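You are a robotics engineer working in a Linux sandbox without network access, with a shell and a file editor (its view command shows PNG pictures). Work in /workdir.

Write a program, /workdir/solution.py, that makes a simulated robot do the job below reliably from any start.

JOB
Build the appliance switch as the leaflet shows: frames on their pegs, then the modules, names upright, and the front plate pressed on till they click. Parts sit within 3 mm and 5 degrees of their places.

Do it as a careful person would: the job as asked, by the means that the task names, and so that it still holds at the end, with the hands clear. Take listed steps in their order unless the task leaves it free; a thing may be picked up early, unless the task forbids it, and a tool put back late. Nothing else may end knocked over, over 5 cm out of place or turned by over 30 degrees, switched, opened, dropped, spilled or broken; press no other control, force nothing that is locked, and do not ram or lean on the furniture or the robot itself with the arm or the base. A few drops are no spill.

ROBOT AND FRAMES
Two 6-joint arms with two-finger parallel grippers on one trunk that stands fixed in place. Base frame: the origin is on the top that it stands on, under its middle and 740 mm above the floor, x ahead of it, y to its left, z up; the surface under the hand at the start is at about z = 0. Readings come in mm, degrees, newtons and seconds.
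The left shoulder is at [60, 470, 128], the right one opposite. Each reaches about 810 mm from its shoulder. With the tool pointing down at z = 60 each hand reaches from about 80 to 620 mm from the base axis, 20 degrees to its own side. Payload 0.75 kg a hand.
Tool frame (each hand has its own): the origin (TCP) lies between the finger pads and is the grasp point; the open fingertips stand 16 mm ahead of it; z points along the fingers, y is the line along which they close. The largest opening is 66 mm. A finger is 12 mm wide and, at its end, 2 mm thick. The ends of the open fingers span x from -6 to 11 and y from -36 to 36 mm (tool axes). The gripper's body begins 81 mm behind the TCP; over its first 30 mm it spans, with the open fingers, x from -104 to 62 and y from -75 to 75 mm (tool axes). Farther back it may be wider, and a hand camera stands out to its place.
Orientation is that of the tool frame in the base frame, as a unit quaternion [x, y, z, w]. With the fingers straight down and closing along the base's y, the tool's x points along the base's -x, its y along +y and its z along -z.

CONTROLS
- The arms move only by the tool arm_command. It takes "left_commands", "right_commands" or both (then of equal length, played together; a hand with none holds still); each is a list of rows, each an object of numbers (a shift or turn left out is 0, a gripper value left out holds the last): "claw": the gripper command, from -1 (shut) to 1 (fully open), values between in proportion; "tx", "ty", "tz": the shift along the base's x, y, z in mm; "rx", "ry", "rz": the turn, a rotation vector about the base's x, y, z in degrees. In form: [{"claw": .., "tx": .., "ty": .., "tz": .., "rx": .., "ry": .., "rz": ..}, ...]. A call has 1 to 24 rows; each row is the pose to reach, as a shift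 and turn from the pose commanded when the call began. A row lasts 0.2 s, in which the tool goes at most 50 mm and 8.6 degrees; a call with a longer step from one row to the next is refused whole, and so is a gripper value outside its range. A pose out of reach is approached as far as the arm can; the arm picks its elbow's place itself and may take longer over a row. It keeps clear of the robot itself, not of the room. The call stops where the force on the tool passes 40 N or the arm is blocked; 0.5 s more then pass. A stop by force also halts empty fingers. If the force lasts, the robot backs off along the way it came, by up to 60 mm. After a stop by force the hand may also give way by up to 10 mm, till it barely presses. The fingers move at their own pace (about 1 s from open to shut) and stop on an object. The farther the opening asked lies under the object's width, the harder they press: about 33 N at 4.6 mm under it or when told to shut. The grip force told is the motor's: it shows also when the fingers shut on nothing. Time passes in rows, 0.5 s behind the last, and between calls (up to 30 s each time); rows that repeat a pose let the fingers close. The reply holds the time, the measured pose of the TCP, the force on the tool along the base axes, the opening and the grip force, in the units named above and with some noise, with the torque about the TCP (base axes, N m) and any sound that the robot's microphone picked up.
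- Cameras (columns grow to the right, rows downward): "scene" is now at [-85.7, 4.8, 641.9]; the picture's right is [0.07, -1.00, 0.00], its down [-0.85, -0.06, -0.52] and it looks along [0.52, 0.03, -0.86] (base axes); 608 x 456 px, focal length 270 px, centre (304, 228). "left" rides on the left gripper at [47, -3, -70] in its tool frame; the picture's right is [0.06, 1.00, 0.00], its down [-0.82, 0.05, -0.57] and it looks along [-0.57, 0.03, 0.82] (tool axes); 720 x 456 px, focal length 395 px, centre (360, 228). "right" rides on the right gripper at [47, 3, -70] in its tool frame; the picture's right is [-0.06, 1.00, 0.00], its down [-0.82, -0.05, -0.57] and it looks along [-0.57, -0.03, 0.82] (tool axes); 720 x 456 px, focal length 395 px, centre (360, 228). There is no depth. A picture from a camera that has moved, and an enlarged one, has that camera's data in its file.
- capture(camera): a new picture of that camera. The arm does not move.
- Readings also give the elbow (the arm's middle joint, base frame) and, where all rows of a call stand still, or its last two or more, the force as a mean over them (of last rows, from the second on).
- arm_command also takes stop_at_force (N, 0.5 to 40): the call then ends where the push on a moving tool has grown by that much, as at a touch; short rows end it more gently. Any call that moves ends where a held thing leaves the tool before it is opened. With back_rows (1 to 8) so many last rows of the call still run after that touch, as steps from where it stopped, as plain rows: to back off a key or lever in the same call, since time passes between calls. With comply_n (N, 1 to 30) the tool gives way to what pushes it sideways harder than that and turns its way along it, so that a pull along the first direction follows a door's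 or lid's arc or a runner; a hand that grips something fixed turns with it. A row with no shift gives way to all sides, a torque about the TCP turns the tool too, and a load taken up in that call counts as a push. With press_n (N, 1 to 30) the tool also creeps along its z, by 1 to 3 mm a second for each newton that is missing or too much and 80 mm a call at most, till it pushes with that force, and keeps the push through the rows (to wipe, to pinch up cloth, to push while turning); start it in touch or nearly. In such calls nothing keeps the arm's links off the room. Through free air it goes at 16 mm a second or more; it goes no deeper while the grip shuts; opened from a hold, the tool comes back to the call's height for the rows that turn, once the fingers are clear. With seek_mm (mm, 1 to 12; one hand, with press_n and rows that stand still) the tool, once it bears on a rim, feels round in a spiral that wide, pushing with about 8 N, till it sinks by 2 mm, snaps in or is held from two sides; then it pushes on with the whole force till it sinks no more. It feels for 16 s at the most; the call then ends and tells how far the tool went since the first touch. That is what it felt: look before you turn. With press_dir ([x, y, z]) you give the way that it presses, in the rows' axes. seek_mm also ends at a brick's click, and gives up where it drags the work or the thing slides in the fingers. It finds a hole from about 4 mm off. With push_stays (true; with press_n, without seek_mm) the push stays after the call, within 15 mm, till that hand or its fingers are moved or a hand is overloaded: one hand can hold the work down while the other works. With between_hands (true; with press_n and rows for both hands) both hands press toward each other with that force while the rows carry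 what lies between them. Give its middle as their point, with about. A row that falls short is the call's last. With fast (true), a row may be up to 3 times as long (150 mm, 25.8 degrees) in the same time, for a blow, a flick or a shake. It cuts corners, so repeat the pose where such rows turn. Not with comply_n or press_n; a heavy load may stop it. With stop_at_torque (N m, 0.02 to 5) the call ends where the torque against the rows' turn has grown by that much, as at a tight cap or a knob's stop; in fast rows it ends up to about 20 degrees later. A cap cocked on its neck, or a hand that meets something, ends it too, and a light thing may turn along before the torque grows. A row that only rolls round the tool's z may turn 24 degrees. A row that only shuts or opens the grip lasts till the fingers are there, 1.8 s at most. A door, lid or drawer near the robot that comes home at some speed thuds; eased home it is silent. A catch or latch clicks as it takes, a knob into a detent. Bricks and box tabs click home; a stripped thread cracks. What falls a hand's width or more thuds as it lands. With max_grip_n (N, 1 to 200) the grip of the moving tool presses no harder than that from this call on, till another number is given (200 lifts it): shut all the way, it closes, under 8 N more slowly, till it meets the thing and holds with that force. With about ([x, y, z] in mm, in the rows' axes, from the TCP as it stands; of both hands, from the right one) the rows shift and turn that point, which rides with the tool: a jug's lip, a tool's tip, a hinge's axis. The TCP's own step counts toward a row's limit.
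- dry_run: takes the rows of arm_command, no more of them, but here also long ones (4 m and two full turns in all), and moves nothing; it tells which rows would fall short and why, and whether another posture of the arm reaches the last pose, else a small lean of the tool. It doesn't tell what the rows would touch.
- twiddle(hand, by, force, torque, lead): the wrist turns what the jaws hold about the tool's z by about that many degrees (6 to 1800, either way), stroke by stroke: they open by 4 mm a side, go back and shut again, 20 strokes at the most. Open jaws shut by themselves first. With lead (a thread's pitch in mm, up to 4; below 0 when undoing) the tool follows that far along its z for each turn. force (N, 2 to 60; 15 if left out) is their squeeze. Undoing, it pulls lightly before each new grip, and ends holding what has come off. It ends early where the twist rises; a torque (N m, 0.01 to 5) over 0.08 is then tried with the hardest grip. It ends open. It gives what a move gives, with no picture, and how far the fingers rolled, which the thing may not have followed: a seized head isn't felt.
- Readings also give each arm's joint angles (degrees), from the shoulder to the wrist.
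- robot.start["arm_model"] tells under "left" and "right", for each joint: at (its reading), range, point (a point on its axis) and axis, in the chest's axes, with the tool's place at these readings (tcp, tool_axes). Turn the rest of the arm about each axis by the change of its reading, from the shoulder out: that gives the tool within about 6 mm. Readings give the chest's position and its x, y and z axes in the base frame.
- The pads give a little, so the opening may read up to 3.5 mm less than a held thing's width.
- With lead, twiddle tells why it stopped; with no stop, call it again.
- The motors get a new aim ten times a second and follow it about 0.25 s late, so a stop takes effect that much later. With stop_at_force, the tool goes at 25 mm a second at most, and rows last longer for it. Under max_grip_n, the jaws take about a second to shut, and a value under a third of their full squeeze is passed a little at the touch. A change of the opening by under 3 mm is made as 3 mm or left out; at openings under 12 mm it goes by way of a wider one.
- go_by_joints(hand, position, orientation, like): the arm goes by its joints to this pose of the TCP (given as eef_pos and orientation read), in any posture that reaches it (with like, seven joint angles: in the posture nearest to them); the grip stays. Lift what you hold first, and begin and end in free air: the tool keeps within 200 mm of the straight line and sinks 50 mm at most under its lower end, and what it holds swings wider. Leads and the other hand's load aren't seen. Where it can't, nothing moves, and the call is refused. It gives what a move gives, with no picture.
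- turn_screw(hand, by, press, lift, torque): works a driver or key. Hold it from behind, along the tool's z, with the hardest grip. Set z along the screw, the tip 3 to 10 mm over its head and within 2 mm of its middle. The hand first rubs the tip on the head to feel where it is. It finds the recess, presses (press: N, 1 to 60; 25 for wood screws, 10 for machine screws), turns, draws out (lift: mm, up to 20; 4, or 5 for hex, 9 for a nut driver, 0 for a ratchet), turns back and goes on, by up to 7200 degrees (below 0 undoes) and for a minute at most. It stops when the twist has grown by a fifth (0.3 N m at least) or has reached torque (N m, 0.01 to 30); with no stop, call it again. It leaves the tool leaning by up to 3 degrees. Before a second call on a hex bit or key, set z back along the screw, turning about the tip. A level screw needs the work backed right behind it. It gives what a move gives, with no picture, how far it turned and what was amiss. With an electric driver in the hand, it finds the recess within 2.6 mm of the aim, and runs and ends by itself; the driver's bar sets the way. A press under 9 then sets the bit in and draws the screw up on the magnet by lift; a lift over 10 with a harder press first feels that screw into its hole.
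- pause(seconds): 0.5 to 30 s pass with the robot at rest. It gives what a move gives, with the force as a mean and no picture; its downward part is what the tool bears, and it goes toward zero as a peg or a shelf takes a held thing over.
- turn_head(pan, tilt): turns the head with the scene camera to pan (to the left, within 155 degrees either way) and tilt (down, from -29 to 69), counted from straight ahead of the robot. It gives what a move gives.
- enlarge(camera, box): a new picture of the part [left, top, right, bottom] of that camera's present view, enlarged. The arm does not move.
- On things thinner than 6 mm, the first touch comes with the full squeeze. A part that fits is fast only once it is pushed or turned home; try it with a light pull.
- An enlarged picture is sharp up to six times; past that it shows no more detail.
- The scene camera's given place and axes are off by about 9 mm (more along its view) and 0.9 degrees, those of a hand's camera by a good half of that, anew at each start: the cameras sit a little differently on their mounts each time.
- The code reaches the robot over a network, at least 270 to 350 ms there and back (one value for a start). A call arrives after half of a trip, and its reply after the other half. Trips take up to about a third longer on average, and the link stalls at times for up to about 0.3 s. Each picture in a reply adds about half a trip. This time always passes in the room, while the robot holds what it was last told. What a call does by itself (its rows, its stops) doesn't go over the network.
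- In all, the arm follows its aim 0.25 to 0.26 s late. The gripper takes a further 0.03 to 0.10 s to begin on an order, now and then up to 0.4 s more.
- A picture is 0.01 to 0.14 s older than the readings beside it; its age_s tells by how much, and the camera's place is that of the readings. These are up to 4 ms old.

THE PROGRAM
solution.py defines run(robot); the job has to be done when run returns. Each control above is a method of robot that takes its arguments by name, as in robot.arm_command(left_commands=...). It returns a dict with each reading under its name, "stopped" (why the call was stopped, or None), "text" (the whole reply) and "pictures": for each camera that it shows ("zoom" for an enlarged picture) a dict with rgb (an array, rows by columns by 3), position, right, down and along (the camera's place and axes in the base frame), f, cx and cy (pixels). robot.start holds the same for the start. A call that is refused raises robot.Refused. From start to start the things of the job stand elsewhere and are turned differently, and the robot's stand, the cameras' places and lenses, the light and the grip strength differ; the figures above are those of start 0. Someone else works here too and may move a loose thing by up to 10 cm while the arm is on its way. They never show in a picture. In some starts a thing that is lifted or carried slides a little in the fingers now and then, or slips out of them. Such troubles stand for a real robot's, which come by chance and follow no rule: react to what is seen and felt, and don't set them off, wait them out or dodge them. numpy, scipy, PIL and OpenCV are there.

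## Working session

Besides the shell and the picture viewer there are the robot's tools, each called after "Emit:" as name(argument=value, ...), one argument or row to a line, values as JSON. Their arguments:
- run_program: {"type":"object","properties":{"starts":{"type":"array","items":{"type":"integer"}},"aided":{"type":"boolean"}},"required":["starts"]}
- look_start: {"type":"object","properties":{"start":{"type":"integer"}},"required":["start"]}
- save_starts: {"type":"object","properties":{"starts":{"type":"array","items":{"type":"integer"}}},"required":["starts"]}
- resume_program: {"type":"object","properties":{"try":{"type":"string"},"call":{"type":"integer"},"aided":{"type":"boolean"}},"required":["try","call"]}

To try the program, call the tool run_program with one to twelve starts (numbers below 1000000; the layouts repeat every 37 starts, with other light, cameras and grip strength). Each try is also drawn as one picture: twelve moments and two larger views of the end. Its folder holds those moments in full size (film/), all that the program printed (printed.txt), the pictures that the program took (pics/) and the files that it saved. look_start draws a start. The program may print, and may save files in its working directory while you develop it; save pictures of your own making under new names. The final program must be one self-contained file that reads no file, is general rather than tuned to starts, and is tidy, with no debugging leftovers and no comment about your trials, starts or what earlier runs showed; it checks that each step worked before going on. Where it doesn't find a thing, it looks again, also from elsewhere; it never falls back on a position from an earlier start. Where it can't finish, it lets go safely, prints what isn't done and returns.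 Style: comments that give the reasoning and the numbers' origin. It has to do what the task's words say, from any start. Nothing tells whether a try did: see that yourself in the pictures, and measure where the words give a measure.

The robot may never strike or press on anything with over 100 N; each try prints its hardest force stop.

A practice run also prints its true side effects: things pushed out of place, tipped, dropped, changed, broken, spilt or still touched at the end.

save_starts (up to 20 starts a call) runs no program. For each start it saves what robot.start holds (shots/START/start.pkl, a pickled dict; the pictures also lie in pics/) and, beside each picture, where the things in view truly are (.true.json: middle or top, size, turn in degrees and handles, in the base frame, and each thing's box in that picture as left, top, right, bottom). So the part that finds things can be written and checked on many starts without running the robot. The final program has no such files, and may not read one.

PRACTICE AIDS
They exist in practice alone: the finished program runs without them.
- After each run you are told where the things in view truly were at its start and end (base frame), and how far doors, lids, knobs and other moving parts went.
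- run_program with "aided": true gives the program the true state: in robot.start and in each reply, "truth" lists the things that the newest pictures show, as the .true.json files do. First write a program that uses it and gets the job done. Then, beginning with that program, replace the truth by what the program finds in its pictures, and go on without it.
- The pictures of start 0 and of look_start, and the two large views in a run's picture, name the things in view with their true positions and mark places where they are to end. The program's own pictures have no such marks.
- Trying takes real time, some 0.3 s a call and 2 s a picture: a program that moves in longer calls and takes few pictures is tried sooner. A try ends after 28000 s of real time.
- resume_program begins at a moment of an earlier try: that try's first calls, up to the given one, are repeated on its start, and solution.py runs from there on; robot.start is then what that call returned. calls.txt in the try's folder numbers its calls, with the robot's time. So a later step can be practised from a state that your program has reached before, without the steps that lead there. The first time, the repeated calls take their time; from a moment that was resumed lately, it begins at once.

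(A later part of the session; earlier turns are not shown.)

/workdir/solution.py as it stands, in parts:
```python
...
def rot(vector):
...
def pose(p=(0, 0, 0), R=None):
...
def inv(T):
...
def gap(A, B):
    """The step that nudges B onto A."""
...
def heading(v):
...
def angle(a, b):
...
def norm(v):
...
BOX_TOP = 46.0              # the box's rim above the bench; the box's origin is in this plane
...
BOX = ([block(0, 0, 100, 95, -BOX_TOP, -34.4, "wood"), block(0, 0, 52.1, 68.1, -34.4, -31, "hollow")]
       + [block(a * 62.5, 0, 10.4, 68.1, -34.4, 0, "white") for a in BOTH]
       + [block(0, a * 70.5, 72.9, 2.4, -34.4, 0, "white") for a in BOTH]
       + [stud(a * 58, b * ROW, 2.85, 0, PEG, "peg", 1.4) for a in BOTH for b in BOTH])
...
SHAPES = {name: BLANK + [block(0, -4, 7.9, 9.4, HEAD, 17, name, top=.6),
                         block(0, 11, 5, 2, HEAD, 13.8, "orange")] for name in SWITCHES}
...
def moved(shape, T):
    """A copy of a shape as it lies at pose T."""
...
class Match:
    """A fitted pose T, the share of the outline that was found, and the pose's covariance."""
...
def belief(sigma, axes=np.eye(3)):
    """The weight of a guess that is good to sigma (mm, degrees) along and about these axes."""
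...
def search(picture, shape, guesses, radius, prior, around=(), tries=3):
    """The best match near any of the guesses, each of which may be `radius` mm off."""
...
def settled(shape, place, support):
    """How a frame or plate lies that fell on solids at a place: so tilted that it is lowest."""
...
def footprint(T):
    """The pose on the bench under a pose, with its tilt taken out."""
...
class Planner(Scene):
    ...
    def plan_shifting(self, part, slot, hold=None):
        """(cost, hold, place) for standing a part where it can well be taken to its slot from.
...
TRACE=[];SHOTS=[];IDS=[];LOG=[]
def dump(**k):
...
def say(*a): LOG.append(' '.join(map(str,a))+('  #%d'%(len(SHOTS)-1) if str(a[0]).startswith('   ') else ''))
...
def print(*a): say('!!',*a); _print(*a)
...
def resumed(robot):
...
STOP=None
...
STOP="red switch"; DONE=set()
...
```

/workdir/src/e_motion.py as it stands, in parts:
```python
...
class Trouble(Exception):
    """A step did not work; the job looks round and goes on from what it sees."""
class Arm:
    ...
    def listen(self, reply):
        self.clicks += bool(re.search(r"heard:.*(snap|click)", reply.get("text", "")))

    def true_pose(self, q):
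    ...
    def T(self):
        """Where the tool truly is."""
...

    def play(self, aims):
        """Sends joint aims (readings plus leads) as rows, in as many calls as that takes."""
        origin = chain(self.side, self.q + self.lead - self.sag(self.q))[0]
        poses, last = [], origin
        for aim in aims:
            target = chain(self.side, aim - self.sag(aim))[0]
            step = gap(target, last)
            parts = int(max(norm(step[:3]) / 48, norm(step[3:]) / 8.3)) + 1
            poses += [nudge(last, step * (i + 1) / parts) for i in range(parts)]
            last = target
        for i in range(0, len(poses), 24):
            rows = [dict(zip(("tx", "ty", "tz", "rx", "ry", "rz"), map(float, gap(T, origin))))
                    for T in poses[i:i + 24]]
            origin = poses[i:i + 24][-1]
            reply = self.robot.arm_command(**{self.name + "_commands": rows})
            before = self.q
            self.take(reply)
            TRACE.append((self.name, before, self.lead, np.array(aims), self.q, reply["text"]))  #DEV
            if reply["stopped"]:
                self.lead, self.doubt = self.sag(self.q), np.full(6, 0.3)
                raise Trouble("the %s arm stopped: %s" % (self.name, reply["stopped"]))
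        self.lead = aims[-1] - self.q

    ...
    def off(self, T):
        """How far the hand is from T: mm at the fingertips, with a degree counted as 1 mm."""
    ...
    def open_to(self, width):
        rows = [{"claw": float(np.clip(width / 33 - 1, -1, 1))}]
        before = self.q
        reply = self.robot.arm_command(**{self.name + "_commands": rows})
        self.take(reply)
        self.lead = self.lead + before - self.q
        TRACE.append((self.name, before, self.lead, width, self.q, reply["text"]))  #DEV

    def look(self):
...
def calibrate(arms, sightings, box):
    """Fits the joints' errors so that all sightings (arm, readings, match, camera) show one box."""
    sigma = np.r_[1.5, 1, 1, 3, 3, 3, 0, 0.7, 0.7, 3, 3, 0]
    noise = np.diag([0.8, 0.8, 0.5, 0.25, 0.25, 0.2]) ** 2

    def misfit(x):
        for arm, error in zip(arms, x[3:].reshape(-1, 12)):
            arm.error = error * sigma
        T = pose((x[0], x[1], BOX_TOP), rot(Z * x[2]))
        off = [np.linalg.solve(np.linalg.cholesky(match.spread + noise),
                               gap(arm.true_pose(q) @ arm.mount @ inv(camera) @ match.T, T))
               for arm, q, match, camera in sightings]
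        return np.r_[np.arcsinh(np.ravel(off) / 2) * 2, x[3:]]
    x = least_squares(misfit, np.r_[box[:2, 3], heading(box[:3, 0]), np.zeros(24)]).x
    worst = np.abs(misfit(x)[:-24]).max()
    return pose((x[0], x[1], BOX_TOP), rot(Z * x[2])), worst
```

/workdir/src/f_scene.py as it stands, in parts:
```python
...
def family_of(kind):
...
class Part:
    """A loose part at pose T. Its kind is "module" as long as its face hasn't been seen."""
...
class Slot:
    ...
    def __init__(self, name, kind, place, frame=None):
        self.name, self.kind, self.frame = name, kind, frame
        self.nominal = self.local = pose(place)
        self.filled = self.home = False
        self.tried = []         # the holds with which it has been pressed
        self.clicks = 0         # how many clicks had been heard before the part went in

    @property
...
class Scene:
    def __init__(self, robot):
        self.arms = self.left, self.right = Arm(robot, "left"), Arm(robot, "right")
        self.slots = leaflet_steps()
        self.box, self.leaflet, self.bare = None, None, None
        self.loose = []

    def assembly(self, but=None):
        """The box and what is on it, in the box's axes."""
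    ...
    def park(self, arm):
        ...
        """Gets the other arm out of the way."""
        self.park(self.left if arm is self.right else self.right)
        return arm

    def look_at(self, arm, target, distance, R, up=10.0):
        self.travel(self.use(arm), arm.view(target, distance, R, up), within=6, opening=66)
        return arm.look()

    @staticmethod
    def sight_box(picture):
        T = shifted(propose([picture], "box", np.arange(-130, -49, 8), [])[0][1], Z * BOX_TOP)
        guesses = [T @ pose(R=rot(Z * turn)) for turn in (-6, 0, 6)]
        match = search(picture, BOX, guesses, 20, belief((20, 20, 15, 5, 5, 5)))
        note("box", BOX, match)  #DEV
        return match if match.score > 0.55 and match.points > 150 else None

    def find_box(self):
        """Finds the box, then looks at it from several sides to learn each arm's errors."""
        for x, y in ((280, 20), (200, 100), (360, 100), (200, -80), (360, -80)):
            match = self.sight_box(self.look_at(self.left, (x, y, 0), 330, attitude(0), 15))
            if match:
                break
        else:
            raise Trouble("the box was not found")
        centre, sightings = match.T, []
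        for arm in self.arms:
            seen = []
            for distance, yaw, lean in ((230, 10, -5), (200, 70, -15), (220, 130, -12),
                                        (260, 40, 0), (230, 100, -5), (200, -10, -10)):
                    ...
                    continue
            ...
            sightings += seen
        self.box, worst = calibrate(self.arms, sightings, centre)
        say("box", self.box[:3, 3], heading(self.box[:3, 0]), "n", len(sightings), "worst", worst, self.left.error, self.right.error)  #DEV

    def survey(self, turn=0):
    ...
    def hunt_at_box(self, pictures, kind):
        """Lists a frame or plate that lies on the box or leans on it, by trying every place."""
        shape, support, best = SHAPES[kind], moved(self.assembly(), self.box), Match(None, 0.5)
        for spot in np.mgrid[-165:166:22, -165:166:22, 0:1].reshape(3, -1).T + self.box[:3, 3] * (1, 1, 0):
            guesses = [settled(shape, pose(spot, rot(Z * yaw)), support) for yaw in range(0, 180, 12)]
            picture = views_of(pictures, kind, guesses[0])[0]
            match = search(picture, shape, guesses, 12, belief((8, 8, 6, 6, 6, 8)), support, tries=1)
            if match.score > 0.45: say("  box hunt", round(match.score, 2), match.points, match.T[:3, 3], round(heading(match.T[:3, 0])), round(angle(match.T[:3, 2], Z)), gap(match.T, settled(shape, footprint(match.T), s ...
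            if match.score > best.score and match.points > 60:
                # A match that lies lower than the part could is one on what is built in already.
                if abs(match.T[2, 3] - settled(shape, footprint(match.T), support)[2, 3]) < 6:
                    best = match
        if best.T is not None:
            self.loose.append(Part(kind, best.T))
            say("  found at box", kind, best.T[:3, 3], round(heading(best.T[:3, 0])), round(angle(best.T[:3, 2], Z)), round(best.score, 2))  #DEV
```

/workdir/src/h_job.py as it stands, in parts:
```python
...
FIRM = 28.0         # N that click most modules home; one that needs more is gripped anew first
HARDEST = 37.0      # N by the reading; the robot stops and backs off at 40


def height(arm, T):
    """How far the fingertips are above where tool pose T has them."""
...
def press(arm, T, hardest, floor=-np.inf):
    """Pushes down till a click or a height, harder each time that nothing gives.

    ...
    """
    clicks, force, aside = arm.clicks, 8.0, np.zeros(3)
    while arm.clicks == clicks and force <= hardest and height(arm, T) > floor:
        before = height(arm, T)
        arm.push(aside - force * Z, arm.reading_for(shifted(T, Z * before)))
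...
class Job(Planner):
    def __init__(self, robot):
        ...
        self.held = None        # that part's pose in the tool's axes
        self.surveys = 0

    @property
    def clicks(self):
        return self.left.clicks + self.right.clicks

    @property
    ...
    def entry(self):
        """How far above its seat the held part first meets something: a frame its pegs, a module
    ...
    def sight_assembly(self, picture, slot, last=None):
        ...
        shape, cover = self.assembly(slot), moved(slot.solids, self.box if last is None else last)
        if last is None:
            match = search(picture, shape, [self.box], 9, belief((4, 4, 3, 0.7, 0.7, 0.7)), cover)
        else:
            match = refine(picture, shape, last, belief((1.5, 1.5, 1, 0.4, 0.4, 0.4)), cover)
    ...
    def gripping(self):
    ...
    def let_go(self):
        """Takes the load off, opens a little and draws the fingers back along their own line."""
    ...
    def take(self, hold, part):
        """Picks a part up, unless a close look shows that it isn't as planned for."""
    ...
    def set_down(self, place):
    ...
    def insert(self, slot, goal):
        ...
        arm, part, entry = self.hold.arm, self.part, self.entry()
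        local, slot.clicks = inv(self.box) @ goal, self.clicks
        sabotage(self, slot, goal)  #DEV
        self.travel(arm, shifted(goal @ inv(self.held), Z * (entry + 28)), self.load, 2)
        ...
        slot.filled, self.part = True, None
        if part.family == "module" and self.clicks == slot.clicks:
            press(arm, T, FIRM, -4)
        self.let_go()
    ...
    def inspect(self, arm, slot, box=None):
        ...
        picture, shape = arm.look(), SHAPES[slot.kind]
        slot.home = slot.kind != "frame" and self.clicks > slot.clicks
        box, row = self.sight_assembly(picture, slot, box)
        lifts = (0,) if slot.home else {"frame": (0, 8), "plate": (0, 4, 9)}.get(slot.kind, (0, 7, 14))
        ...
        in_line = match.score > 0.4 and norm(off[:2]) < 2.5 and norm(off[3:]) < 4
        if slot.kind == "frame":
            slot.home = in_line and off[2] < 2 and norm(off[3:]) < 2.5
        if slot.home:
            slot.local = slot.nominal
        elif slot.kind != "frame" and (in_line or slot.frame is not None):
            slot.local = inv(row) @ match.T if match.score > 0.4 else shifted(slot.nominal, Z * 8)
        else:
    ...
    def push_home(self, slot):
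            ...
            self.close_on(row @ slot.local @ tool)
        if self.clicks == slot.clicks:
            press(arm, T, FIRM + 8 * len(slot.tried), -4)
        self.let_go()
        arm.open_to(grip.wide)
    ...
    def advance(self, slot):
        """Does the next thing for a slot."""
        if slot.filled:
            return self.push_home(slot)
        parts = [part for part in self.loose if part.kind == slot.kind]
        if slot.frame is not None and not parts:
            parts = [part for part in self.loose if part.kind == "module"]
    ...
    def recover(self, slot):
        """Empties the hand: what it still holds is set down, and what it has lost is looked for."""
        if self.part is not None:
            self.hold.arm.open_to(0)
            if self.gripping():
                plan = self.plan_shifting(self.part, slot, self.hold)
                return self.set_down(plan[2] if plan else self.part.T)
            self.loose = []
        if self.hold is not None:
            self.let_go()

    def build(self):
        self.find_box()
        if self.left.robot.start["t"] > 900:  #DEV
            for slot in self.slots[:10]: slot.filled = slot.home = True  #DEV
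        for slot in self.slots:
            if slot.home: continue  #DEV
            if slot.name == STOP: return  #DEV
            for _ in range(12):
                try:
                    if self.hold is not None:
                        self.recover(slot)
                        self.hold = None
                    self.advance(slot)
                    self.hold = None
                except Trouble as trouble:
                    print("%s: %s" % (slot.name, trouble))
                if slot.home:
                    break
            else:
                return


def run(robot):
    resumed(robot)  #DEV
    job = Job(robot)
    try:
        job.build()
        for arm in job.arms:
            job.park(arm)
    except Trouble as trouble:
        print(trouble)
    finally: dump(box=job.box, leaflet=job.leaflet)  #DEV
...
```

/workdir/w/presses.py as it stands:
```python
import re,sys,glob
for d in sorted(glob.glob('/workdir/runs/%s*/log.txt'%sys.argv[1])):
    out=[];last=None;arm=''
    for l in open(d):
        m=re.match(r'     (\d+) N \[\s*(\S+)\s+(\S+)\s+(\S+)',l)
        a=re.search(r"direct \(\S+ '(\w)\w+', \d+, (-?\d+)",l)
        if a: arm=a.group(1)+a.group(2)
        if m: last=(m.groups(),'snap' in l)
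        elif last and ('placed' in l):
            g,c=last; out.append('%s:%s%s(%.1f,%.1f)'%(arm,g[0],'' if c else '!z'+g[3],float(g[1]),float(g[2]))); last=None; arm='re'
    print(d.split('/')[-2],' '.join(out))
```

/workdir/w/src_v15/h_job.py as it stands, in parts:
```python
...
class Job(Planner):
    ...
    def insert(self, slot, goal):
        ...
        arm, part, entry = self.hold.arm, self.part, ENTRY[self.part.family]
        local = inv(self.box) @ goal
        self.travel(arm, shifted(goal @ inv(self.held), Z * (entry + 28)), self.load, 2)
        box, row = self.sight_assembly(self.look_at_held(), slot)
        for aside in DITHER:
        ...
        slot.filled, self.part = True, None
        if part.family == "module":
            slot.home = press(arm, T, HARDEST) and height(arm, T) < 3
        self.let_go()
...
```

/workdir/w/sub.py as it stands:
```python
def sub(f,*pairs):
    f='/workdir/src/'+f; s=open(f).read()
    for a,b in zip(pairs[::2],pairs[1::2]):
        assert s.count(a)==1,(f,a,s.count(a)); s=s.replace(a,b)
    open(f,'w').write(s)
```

```bash
cd /workdir; for r in runs/020*; do echo $r; grep -E 'box hunt|found at box|DROP' $r/log.txt | awk '{ if ($1=="box" && $4<60) next; print }' | cut -c1-130; done; python3 w/presses.py 019 2>&1 | tail -15
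```

```text
runs/020_start40
DROP [287.3 -66.3  91. ] 63.22753815582351
  box hunt 0.58 251 [279.4 -91.6  37.6] 52 20 [  0.    0.   -0.9   3.8 -12.6   2.1]
  box hunt 0.67 204 [290.4 -69.8  45.7] 56 1 [ 0.   0.  10.6 17.1 -7.6 -0.1]
  box hunt 0.51 190 [292.1 -71.1  46. ] 59 8 [ 0.   0.  11.4 20.6 -1.3 -1.3]
  box hunt 0.81 83 [364.9 -94.7  41.4] 126 40 [ 0.   0.  -1.7  0.5  1.1 -0.2]
  box hunt 0.74 93 [364.8 -70.3  41.7] 115 40 [ 0.   0.  -1.5  0.5  1.1 -0.2]
  box hunt 0.59 190 [414.9 -64.4  27. ] 125 37 [  0.    0.    4.  -11.5  17.7   3.2]
  found at box frame [364.9 -94.7  41.4] 126 40 0.81
  box hunt 0.76 383 [292.2 -65.4  44. ] 55 1 [  0.    0.   -3.9  -2.4 -15.5  -0.1]
  found at box frame [292.2 -65.4  44. ] 55 1 0.76
DROP [235.6   6.6  91. ] 100.15473115014656
runs/020_start42
DROP [226.2  63.6  91. ] 89.95974229604018
  box hunt 0.74 292 [213.3  93.   30.5] 92 28 [ 0.   0.   0.7  1.3 -0.6  0.2]
  box hunt 0.61 240 [212.5 114.9  19.4] 92 28 [ 0.   0.  -4.6 -6.3 -0.4  0.1]
  box hunt 0.74 292 [213.3  93.   30.4] 92 28 [ 0.   0.   0.6  1.3 -0.7  0.2]
  box hunt 0.61 240 [212.5 115.   19. ] 92 28 [ 0.   0.  -4.9 -6.3 -0.5  0.1]
  box hunt 0.45 145 [320.1 -91.9  37.8] 72 42 [ 0.   0.   9.7  1.5 -0.1 -0.5]
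  box hunt 0.45 139 [ 332.8 -100.2   28.4] 100 39 [ 0.   0.   3.3  4.7  3.1 -1.4]
  found at box frame [213.3  93.   30.4] 92 28 0.74
  box hunt 0.53 353 [271.2  -3.   47.6] 91 3 [0.  0.  1.6 2.5 1.1 0. ]
  found at box frame [271.2  -3.   47.6] 91 3 0.53
DROP [205.  -11.5  91. ] 67.45987196793845
  box hunt 0.82 123 [189.9 -15.8  46.4] 64 3 [ 0.   0.  -3.6 -3.  -0.1 -0.1]
  box hunt 0.46 233 [192.9 -17.9  48. ] 69 10 [ 0.   0.  -1.6 -1.4 -4.1 -0.1]
  box hunt 0.64 186 [261.7  -9.2  44.8] 90 1 [ 0.   0.  -9.2 -0.2  0.6  0. ]
  box hunt 0.64 82 [298.8   0.7  34.8] 96 50 [  0.    0.  -13.9   0.5  23.7  -0.1]
  box hunt 0.63 139 [338.2 -89.4  28.4] 97 49 [ 0.   0.  19.6  5.2 35.  -0.6]
  found at box frame [189.9 -15.8  46.4] 64 3 0.82
runs/020_start44
DROP [271.8  77.6  91. ] 99.83490193353887
  box hunt 0.65 329 [267.4  78.7  40.5] 89 23 [ 0.   0.  -0.6 -1.2 -1.  -0.2]
  box hunt 0.74 129 [359.6  40.   37. ] 94 53 [ 0.   0.  -9.   0.9 52.7 -0. ]
  box hunt 0.48 153 [358.9  64.3  38.5] 85 53 [ 0.   0.  -7.5  0.9 52.7  0. ]
  box hunt 0.65 117 [358.3  96.2  40. ] 39 53 [ 0.   0.  -6.   0.8 52.8  0. ]
  box hunt 0.47 182 [413.2  52.3  25.8] 63 37 [ 0.   0.  18.3  5.2 28.5 -0.4]
  box hunt 0.47 181 [416.4  65.2  26.2] 59 38 [ 0.   0.  18.8  4.3 29.1 -0.3]
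  box hunt 0.47 166 [420.6  88.2  28. ] 56 39 [ 0.   0.  20.3  6.2 33.5 -1.1]
  found at box frame [267.4  78.7  40.5] 89 23 0.65
DROP [274.1 124.9  91. ] 76.53434522773811
  box hunt 0.53 334 [267.6 126.2  36.8] 68 25 [ 0.   0.   1.1  6.2  0.2 -0.1]
  box hunt 0.8 305 [274.5 145.5  30.5] 67 25 [ 0.   0.   1.6 -0.5  2.6 -0.6]
  box hunt 0.84 341 [274.8 144.3  29.4] 67 25 [ 0.   0.   0.1  1.6 -6.9  1.5]
  box hunt 0.84 339 [274.8 144.3  29.2] 67 25 [ 0.   0.  -0.   1.8 -6.8  1.5]
  box hunt 0.55 343 [284.7 166.7  16.3] 69 15 [ 0.   0.  -7.9  6.7 -8.7  1.4]
  box hunt 0.86 114 [363.3  36.1  33.1] 95 42 [  0.    0.  -12.9   1.7   3.1  -0.6]
  box hunt 0.75 132 [361.9  50.6  35. ] 98 42 [  0.    0.  -11.5   2.1  13.2  -0.5]
  box hunt 0.64 136 [359.2  64.5  38.3] 78 42 [  0.    0.  -10.1  -0.1  18.2   0. ]
  box hunt 0.53 131 [360.8  92.6  37.3] 76 43 [ 0.   0.  -8.7 16.5  4.8 -6.5]
  box hunt 0.48 181 [398.   68.9  37. ] 47 31 [ 0.   0.   8.4 -1.7  2.2  0.5]
  box hunt 0.48 175 [414.   75.2  25.2] 57 29 [  0.    0.    2.1 -17.5  -6.3   4.4]
  found at box frame [274.8 144.3  29.4] 67 25 0.84
runs/020_start46
DROP [287.8  63.4  91. ] 87.63164395082674
  box hunt 0.66 314 [277.2  55.   33.7] 93 17 [ 0.   0.  -1.6 -0.1 -0.8 -0.1]
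  box hunt 0.46 146 [389.4 -58.6  23. ] 100 30 [ 0.   0.  -3.7 -0.8 -1.5  0.1]
  found at box frame [277.2  55.   33.7] 93 17 0.66
DROP [215.9 111.4  91. ] 68.27514402800443
019_start48 r0:16(-0.3,0.2) r0:20(-0.3,0.2) r0:24(-0.0,0.3) r0:24(-0.5,-0.2) r0:24(-0.2,-0.2) r0:24(-0.0,0.1) r0:20(-0.3,-0.2) r0:24(-0.3,-0.1) l0:28(-0.5,-0.3)
019_start50 l24:20(-0.8,1.7) l0:24(-0.4,0.2) r6:16(-0.3,-0.3) r0:16(0.3,0.1) r12:24(-0.5,-1.2) r-6:16(-0.4,-0.4) r-6:20(-0.3,-0.3) l0:20(0.7,0.3) l0:28(-0.4,-0.9)
019_start51 l0:12!z-0.(-1.4,1.0) r18:24(-1.0,-0.5) r12:24(-0.1,-0.7) r6:20(0.2,-0.5) r6:20(0.1,-0.8) r12:28!z5.5(-0.8,-1.8) re:20(-0.5,0.3) r6:20(-0.4,-0.7) r0:20(-0.2,0.2) r0:24(0.0,-0.9) l0:28(-0.2,0.3)
019_start52 r18:16(-0.4,-2.4) r12:20(-0.3,-0.9) r6:20(0.0,-0.4) r0:16(0.1,-0.7) r12:28(0.3,-0.7) r6:24(-0.1,-0.4) r0:20(0.0,-0.4) r0:28(-0.3,-0.3) l0:24(0.6,-0.6)
019_start53 l0:8!z0.9(-0.9,1.4) r6:26!z6.1(0.3,-0.6) re:16(-0.1,0.7) r0:28(0.4,0.1) r0:28!z6.6(0.4,-0.7) re:20(0.5,-0.6) r0:20(0.0,-0.4) r0:24(-0.4,0.0) r0:28!z6.7(1.0,-0.5) re:24(0.0,0.4) r0:16(0.1,-0.6) r0:16(0.1,-0.9) l0:20(0.5,-0.5)
019_start54 r0:20(-0.5,0.9) r0:20(0.0,0.3) r0:28!z5.2(-0.4,-0.6) re:24(0.3,-0.7) r0:24(-0.3,-0.1) r0:16(-0.2,-0.1) r0:28!z5.9(0.0,-0.5) re:24(-0.1,-0.0) r0:24(-0.1,0.2) r0:28!z6.5(-0.2,0.5) re:36!z5.4(-0.0,0.7) re:24(0.4,-0.3) l6:24(0.3,0.5)
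019_start55 r0:20(-0.2,0.1) r0:16(-0.1,-0.6) r0:24(-0.2,-0.3) r0:16(-0.4,-0.7) r0:16(0.2,-1.0) r0:24(0.1,-0.4) r0:20(0.3,-0.0) r0:24(-0.2,-0.7) l-12:32(0.3,1.0)
019_start56 r0:28(-0.2,-0.2) r0:24(0.2,-0.1) r0:28(0.8,-0.3) r0:20(0.0,-0.6) r0:16(0.0,-0.6) r0:16(0.2,-1.0) r0:24(0.3,-0.9) r0:24(0.2,-0.1) l0:28(-0.0,0.9)
019_start57 r0:16(0.5,-0.6) r0:20(0.1,-0.1) r0:28(-0.5,-0.0) r0:20(-0.0,-0.2) r0:24(0.4,-0.4) r0:16(-0.0,-0.6) r0:24(-0.8,0.2) r0:16(-0.0,-0.7) l6:24(-0.4,0.3)
019_start58 r18:24(0.7,-2.1) r12:28(1.0,-1.6) r6:24(1.0,-0.7) r6:28(0.7,-0.8) l-6:20(0.0,0.5) r6:24(0.4,-0.8) r0:28!z6.1(1.0,-0.5) re:28(0.1,0.1) r0:28(0.4,-0.9) l0:24(0.4,1.2)
```

```bash
cd /workdir; cp -r src w/src_v20; python3 - <<'EOF'
exec(open('/workdir/w/sub.py').read())
sub('f_scene.py',
'''        shape, support, best = SHAPES[kind], moved(self.assembly(), self.box), Match(None, 0.5)
        for spot in np.mgrid[-165:166:22, -165:166:22, 0:1].reshape(3, -1).T + self.box[:3, 3] * (1, 1, 0):
            guesses = [settled(shape, pose(spot, rot(Z * yaw)), support) for yaw in range(0, 180, 12)]
''','''        shape, support, found = SHAPES[kind], moved(self.assembly(), self.box), []
        spots = np.mgrid[-165:166:22, -165:166:22, 0:1].reshape(3, -1).T + self.box[:3, 3] * (1, 1, 0)
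        for spot in spots:
            guesses = [settled(shape, pose(spot, rot(Z * yaw)), support) for yaw in range(0, 180, 12)]
''',
'''            if match.score > best.score and match.points > 60:
                # A match that lies lower than the part could is one on what is built in already.
                if abs(match.T[2, 3] - settled(shape, footprint(match.T), support)[2, 3]) < 6:
                    best = match
        if best.T is not None:
            self.loose.append(Part(kind, best.T))
            say("  found at box", kind, best.T[:3, 3], round(heading(best.T[:3, 0])), round(angle(best.T[:3, 2], Z)), round(best.score, 2))  #DEV
''','''            # The box's own edges can pass for a part that is mostly hidden, so few points count
            # less; and a match that lies lower than the part could is one on what is built in.
            merit = match.score * min(match.points / 250, 1) ** 0.5
            if merit > 0.45 and abs(gap(match.T, settled(shape, footprint(match.T), support))[2]) < 6:
                found.append((merit, Part(kind, match.T)))
        if found:
            self.loose.append(max(found, key=lambda entry: entry[0])[1])
            say("  found at box", kind, self.loose[-1].T[:3, 3], round(heading(self.loose[-1].T[:3, 0])), round(angle(self.loose[-1].T[:3, 2], Z)))  #DEV
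''',
'''        self.box, self.leaflet, self.bare = None, None, None
''','''        self.box, self.leaflet, self.bare = None, None, None
        self.box_seen = False   # whether the box was where expected when last looked at
''',
'''    @staticmethod
    def sight_box(picture):
''','''    def sight_box(self, picture):
''',
'''        match = search(picture, BOX, guesses, 20, belief((20, 20, 15, 5, 5, 5)))
''','''        match = search(picture, self.assembly(), guesses, 20, belief((20, 20, 15, 5, 5, 5)))
''',
'''        self.box, worst = calibrate(self.arms, sightings, centre)
        say("box", self.box[:3, 3], heading(self.box[:3, 0]), "n", len(sightings), "worst", worst, self.left.error, self.right.error)  #DEV
''','''        self.box, self.box_seen = calibrate(self.arms, sightings, centre), True
        say("box", self.box[:3, 3], heading(self.box[:3, 0]), "n", len(sightings), self.left.error, self.right.error)  #DEV
''')
sub('e_motion.py',
'''    worst = np.abs(misfit(x)[:-24]).max()
    return pose((x[0], x[1], BOX_TOP), rot(Z * x[2])), worst
''','''    misfit(x)   # leaves the best errors with the arms
    return pose((x[0], x[1], BOX_TOP), rot(Z * x[2]))
''',
'''            reply = self.robot.arm_command(**{self.name + "_commands": rows})
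            before = self.q
            self.take(reply)
''','''            before = self.q  #DEV
            reply = self.command(rows)
''',
'''        rows = [{"claw": float(np.clip(width / 33 - 1, -1, 1))}]
        before = self.q
        reply = self.robot.arm_command(**{self.name + "_commands": rows})
        self.take(reply)
        self.lead = self.lead + before - self.q
        TRACE.append((self.name, before, self.lead, width, self.q, reply["text"]))  #DEV
''','''        before = self.q
        self.command([{"claw": float(np.clip(width / 33 - 1, -1, 1))}])
        self.lead = self.lead + before - self.q
        TRACE.append((self.name, before, self.lead, width, self.q, self.text))  #DEV
''',
'''    def play(self, aims):
''','''    def command(self, rows):
        try:
            reply = self.robot.arm_command(**{self.name + "_commands": rows})
        except self.robot.Refused as refusal:
            raise Trouble("a move of the %s arm was refused: %s" % (self.name, refusal))
        self.take(reply)
        self.text = reply["text"]  #DEV
        return reply

    def play(self, aims):
''')
sub('h_job.py',
'''            if last is None:
                raise Trouble(''','''            if last is None:
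                self.box_seen = False
                raise Trouble(''',
'''        if slot.kind == "frame":
            slot.home = in_line and off[2] < 2 and norm(off[3:]) < 2.5
''','''        if slot.kind == "frame":
            slot.home = in_line and off[2] < 2 and norm(off[3:]) < 2.5
        elif not slot.home and len(slot.tried) > 4 and in_line and off[2] < 1.2:
            print("%s: it sits flush after the hardest presses, but no click was heard" % slot.name)
            slot.home = True
''',
'''        """Does the next thing for a slot."""
        if slot.filled:
''','''        """Does the next thing for a slot."""
        if not self.box_seen:
            return self.find_box()
        if slot.filled:
''',
'''        if self.part is not None:
            self.hold.arm.open_to(0)
            if self.gripping():
                plan = self.plan_shifting(self.part, slot, self.hold)
                return self.set_down(plan[2] if plan else self.part.T)
            self.loose = []
        if self.hold is not None:
            self.let_go()

    def build(self):
        self.find_box()
        if self.left.robot.start["t"] > 900:  #DEV
            for slot in self.slots[:10]: slot.filled = slot.home = True  #DEV
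        for slot in self.slots:
            if slot.home: continue  #DEV
            if slot.name == STOP: return  #DEV
            for _ in range(12):
                try:
                    if self.hold is not None:
                        self.recover(slot)
                        self.hold = None
                    self.advance(slot)
                    self.hold = None
                except Trouble as trouble:
                    print("%s: %s" % (slot.name, trouble))
                if slot.home:
                    break
            else:
                return


def run(robot):
    resumed(robot)  #DEV
    job = Job(robot)
    try:
        job.build()
        for arm in job.arms:
            job.park(arm)
    except Trouble as trouble:
        print(trouble)
    finally: dump(box=job.box, leaflet=job.leaflet)  #DEV
''','''        if self.part is not None:
            self.hold.arm.open_to(0)
            if self.gripping():
                plan = self.plan_shifting(self.part, slot, self.hold)
                return self.set_down(plan[2] if plan else self.part.T)
            self.loose = []
        self.let_go()

    def attempt(self, step, slot):
        """Runs a step with empty hands, and tells whether it went without trouble."""
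        try:
            if self.hold is not None:
                self.recover(slot)
                self.hold = None
            step(slot)
            self.hold = None
            return True
        except Trouble as trouble:
            print("%s: %s" % (slot.name, trouble))
            return False

    def withdraw(self, _):
        for arm in self.arms:
            self.park(arm)

    def build(self):
        """Frames, modules, plate. Within each stage the order is free, so a slot that gives trouble
        waits for the next round, when what lay in its part's way may be gone."""
        if self.left.robot.start["t"] > 900:  #DEV
            for slot in self.slots[:10]: slot.filled = slot.home = True  #DEV
        for family in ("frame", "module", "plate"):
            if family == STOP: break  #DEV
            stage = [slot for slot in self.slots if family_of(slot.kind) == family]
            for slot in stage * ROUNDS:
                for _ in range(PASSES):
                    if not slot.home:
                        self.attempt(self.advance, slot)
            if not all(slot.home for slot in stage):
                break
        for _ in range(PASSES):
            if self.attempt(self.withdraw, stage[-1]):
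                break


def run(robot):
    resumed(robot)  #DEV
    job = Job(robot)
    try:  #DEV
        job.build()  #DEV
    finally: dump(box=job.box, leaflet=job.leaflet)  #DEV
    if 0:  #DEV
        pass  #DEV
    #FINAL job.build()
''',
'''HARDEST = 37.0      # N by the reading; the robot stops and backs off at 40
''','''HARDEST = 37.0      # N by the reading; the robot stops and backs off at 40
ROUNDS, PASSES = 3, 8   # a slot takes up to 5 passes if all goes well, and 3 more for each slip
''')
s=open('/workdir/src/h_job.py').read().replace('''    if 0:  #DEV
        pass  #DEV
''','');open('/workdir/src/h_job.py','w').write(s)
EOF
bash w/mk.sh; python3 -c "import ast;ast.parse(open('solution.py').read())"; tail -60 src/h_job.py
```

```text
            self.loose = []
            raise Trouble("no hold was found for the %s" % part.kind)
        elif self.take(shift[1], part):
            self.set_down(shift[2])

    def recover(self, slot):
        """Empties the hand: what it still holds is set down, and what it has lost is looked for."""
        if self.part is not None:
            self.hold.arm.open_to(0)
            if self.gripping():
                plan = self.plan_shifting(self.part, slot, self.hold)
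                return self.set_down(plan[2] if plan else self.part.T)
            self.loose = []
        self.let_go()

    def attempt(self, step, slot):
        """Runs a step with empty hands, and tells whether it went without trouble."""
        try:
            if self.hold is not None:
                self.recover(slot)
                self.hold = None
            step(slot)
            self.hold = None
            return True
        except Trouble as trouble:
            print("%s: %s" % (slot.name, trouble))
            return False

    def withdraw(self, _):
        for arm in self.arms:
            self.park(arm)

    def build(self):
        """Frames, modules, plate. Within each stage the order is free, so a slot that gives trouble
        waits for the next round, when what lay in its part's way may be gone."""
        if self.left.robot.start["t"] > 900:  #DEV
            for slot in self.slots[:10]: slot.filled = slot.home = True  #DEV
        for family in ("frame", "module", "plate"):
            if family == STOP: break  #DEV
            stage = [slot for slot in self.slots if family_of(slot.kind) == family]
            for slot in stage * ROUNDS:
                for _ in range(PASSES):
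                    if not slot.home:
                        self.attempt(self.advance, slot)
            if not all(slot.home for slot in stage):
                break
        for _ in range(PASSES):
            if self.attempt(self.withdraw, stage[-1]):
                break


def run(robot):
    resumed(robot)  #DEV
    job = Job(robot)
    try:  #DEV
        job.build()  #DEV
    finally: dump(box=job.box, leaflet=job.leaflet)  #DEV
    #FINAL job.build()
    missing = [slot.name for slot in job.slots if not slot.home]
    print("Not done: " + ", ".join(missing) if missing else "The switch is built.")
```

```bash
cd /workdir; python3 - <<'EOF'
exec(open('/workdir/w/sub.py').read())
sub('f_scene.py','''        self.clicks = 0         # how many clicks had been heard before the part went in
''','')
sub('e_motion.py','''        self.clicks = 0
''','''        self.clicked = False                # whether a click was heard since this was last reset
''','''        self.clicks += bool(re.search(r"heard:.*(snap|click)", reply.get("text", "")))
''','''        if re.search(r"heard:.*(snap|click)", reply.get("text", "")):
            self.clicked = True
''')
sub('h_job.py',
'''    clicks, force, aside = arm.clicks, 8.0, np.zeros(3)
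    while arm.clicks == clicks and force <= hardest and height(arm, T) > floor:
''','''    force, aside = 8.0, np.zeros(3)
    while not arm.clicked and force <= hardest and height(arm, T) > floor:
''',
'''        self.surveys = 0

    @property
    def clicks(self):
        return self.left.clicks + self.right.clicks
''','''        self.surveys = 0

    def forget_clicks(self):
        self.left.clicked = self.right.clicked = False
''',
'''        local, slot.clicks = inv(self.box) @ goal, self.clicks
''','''        local = inv(self.box) @ goal
        self.forget_clicks()
''',
'''        if part.family == "module" and self.clicks == slot.clicks:
''','''        if part.family == "module":
''',
'''        slot.home = slot.kind != "frame" and self.clicks > slot.clicks
''','''        slot.home = slot.kind != "frame" and (self.left.clicked or self.right.clicked)
''',
'''        if self.clicks == slot.clicks:
            press(arm, T, FIRM + 8 * len(slot.tried), -4)
''','''        press(arm, T, FIRM + 8 * len(slot.tried), -4)
''',
'''            for slot in stage * ROUNDS:
''','''            for slot in stage * ROUNDS:
                self.forget_clicks()
''')
EOF
grep -n "clicks" src/*.py; bash w/mk.sh; python3 -m pyflakes solution.py 2>&1 | head; python3 -c "import solution"
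```

```text
src/h_job.py:58:    def forget_clicks(self):
src/h_job.py:210:        self.forget_clicks()
src/h_job.py:352:                self.forget_clicks()
python3.13: No module named pyflakes
```

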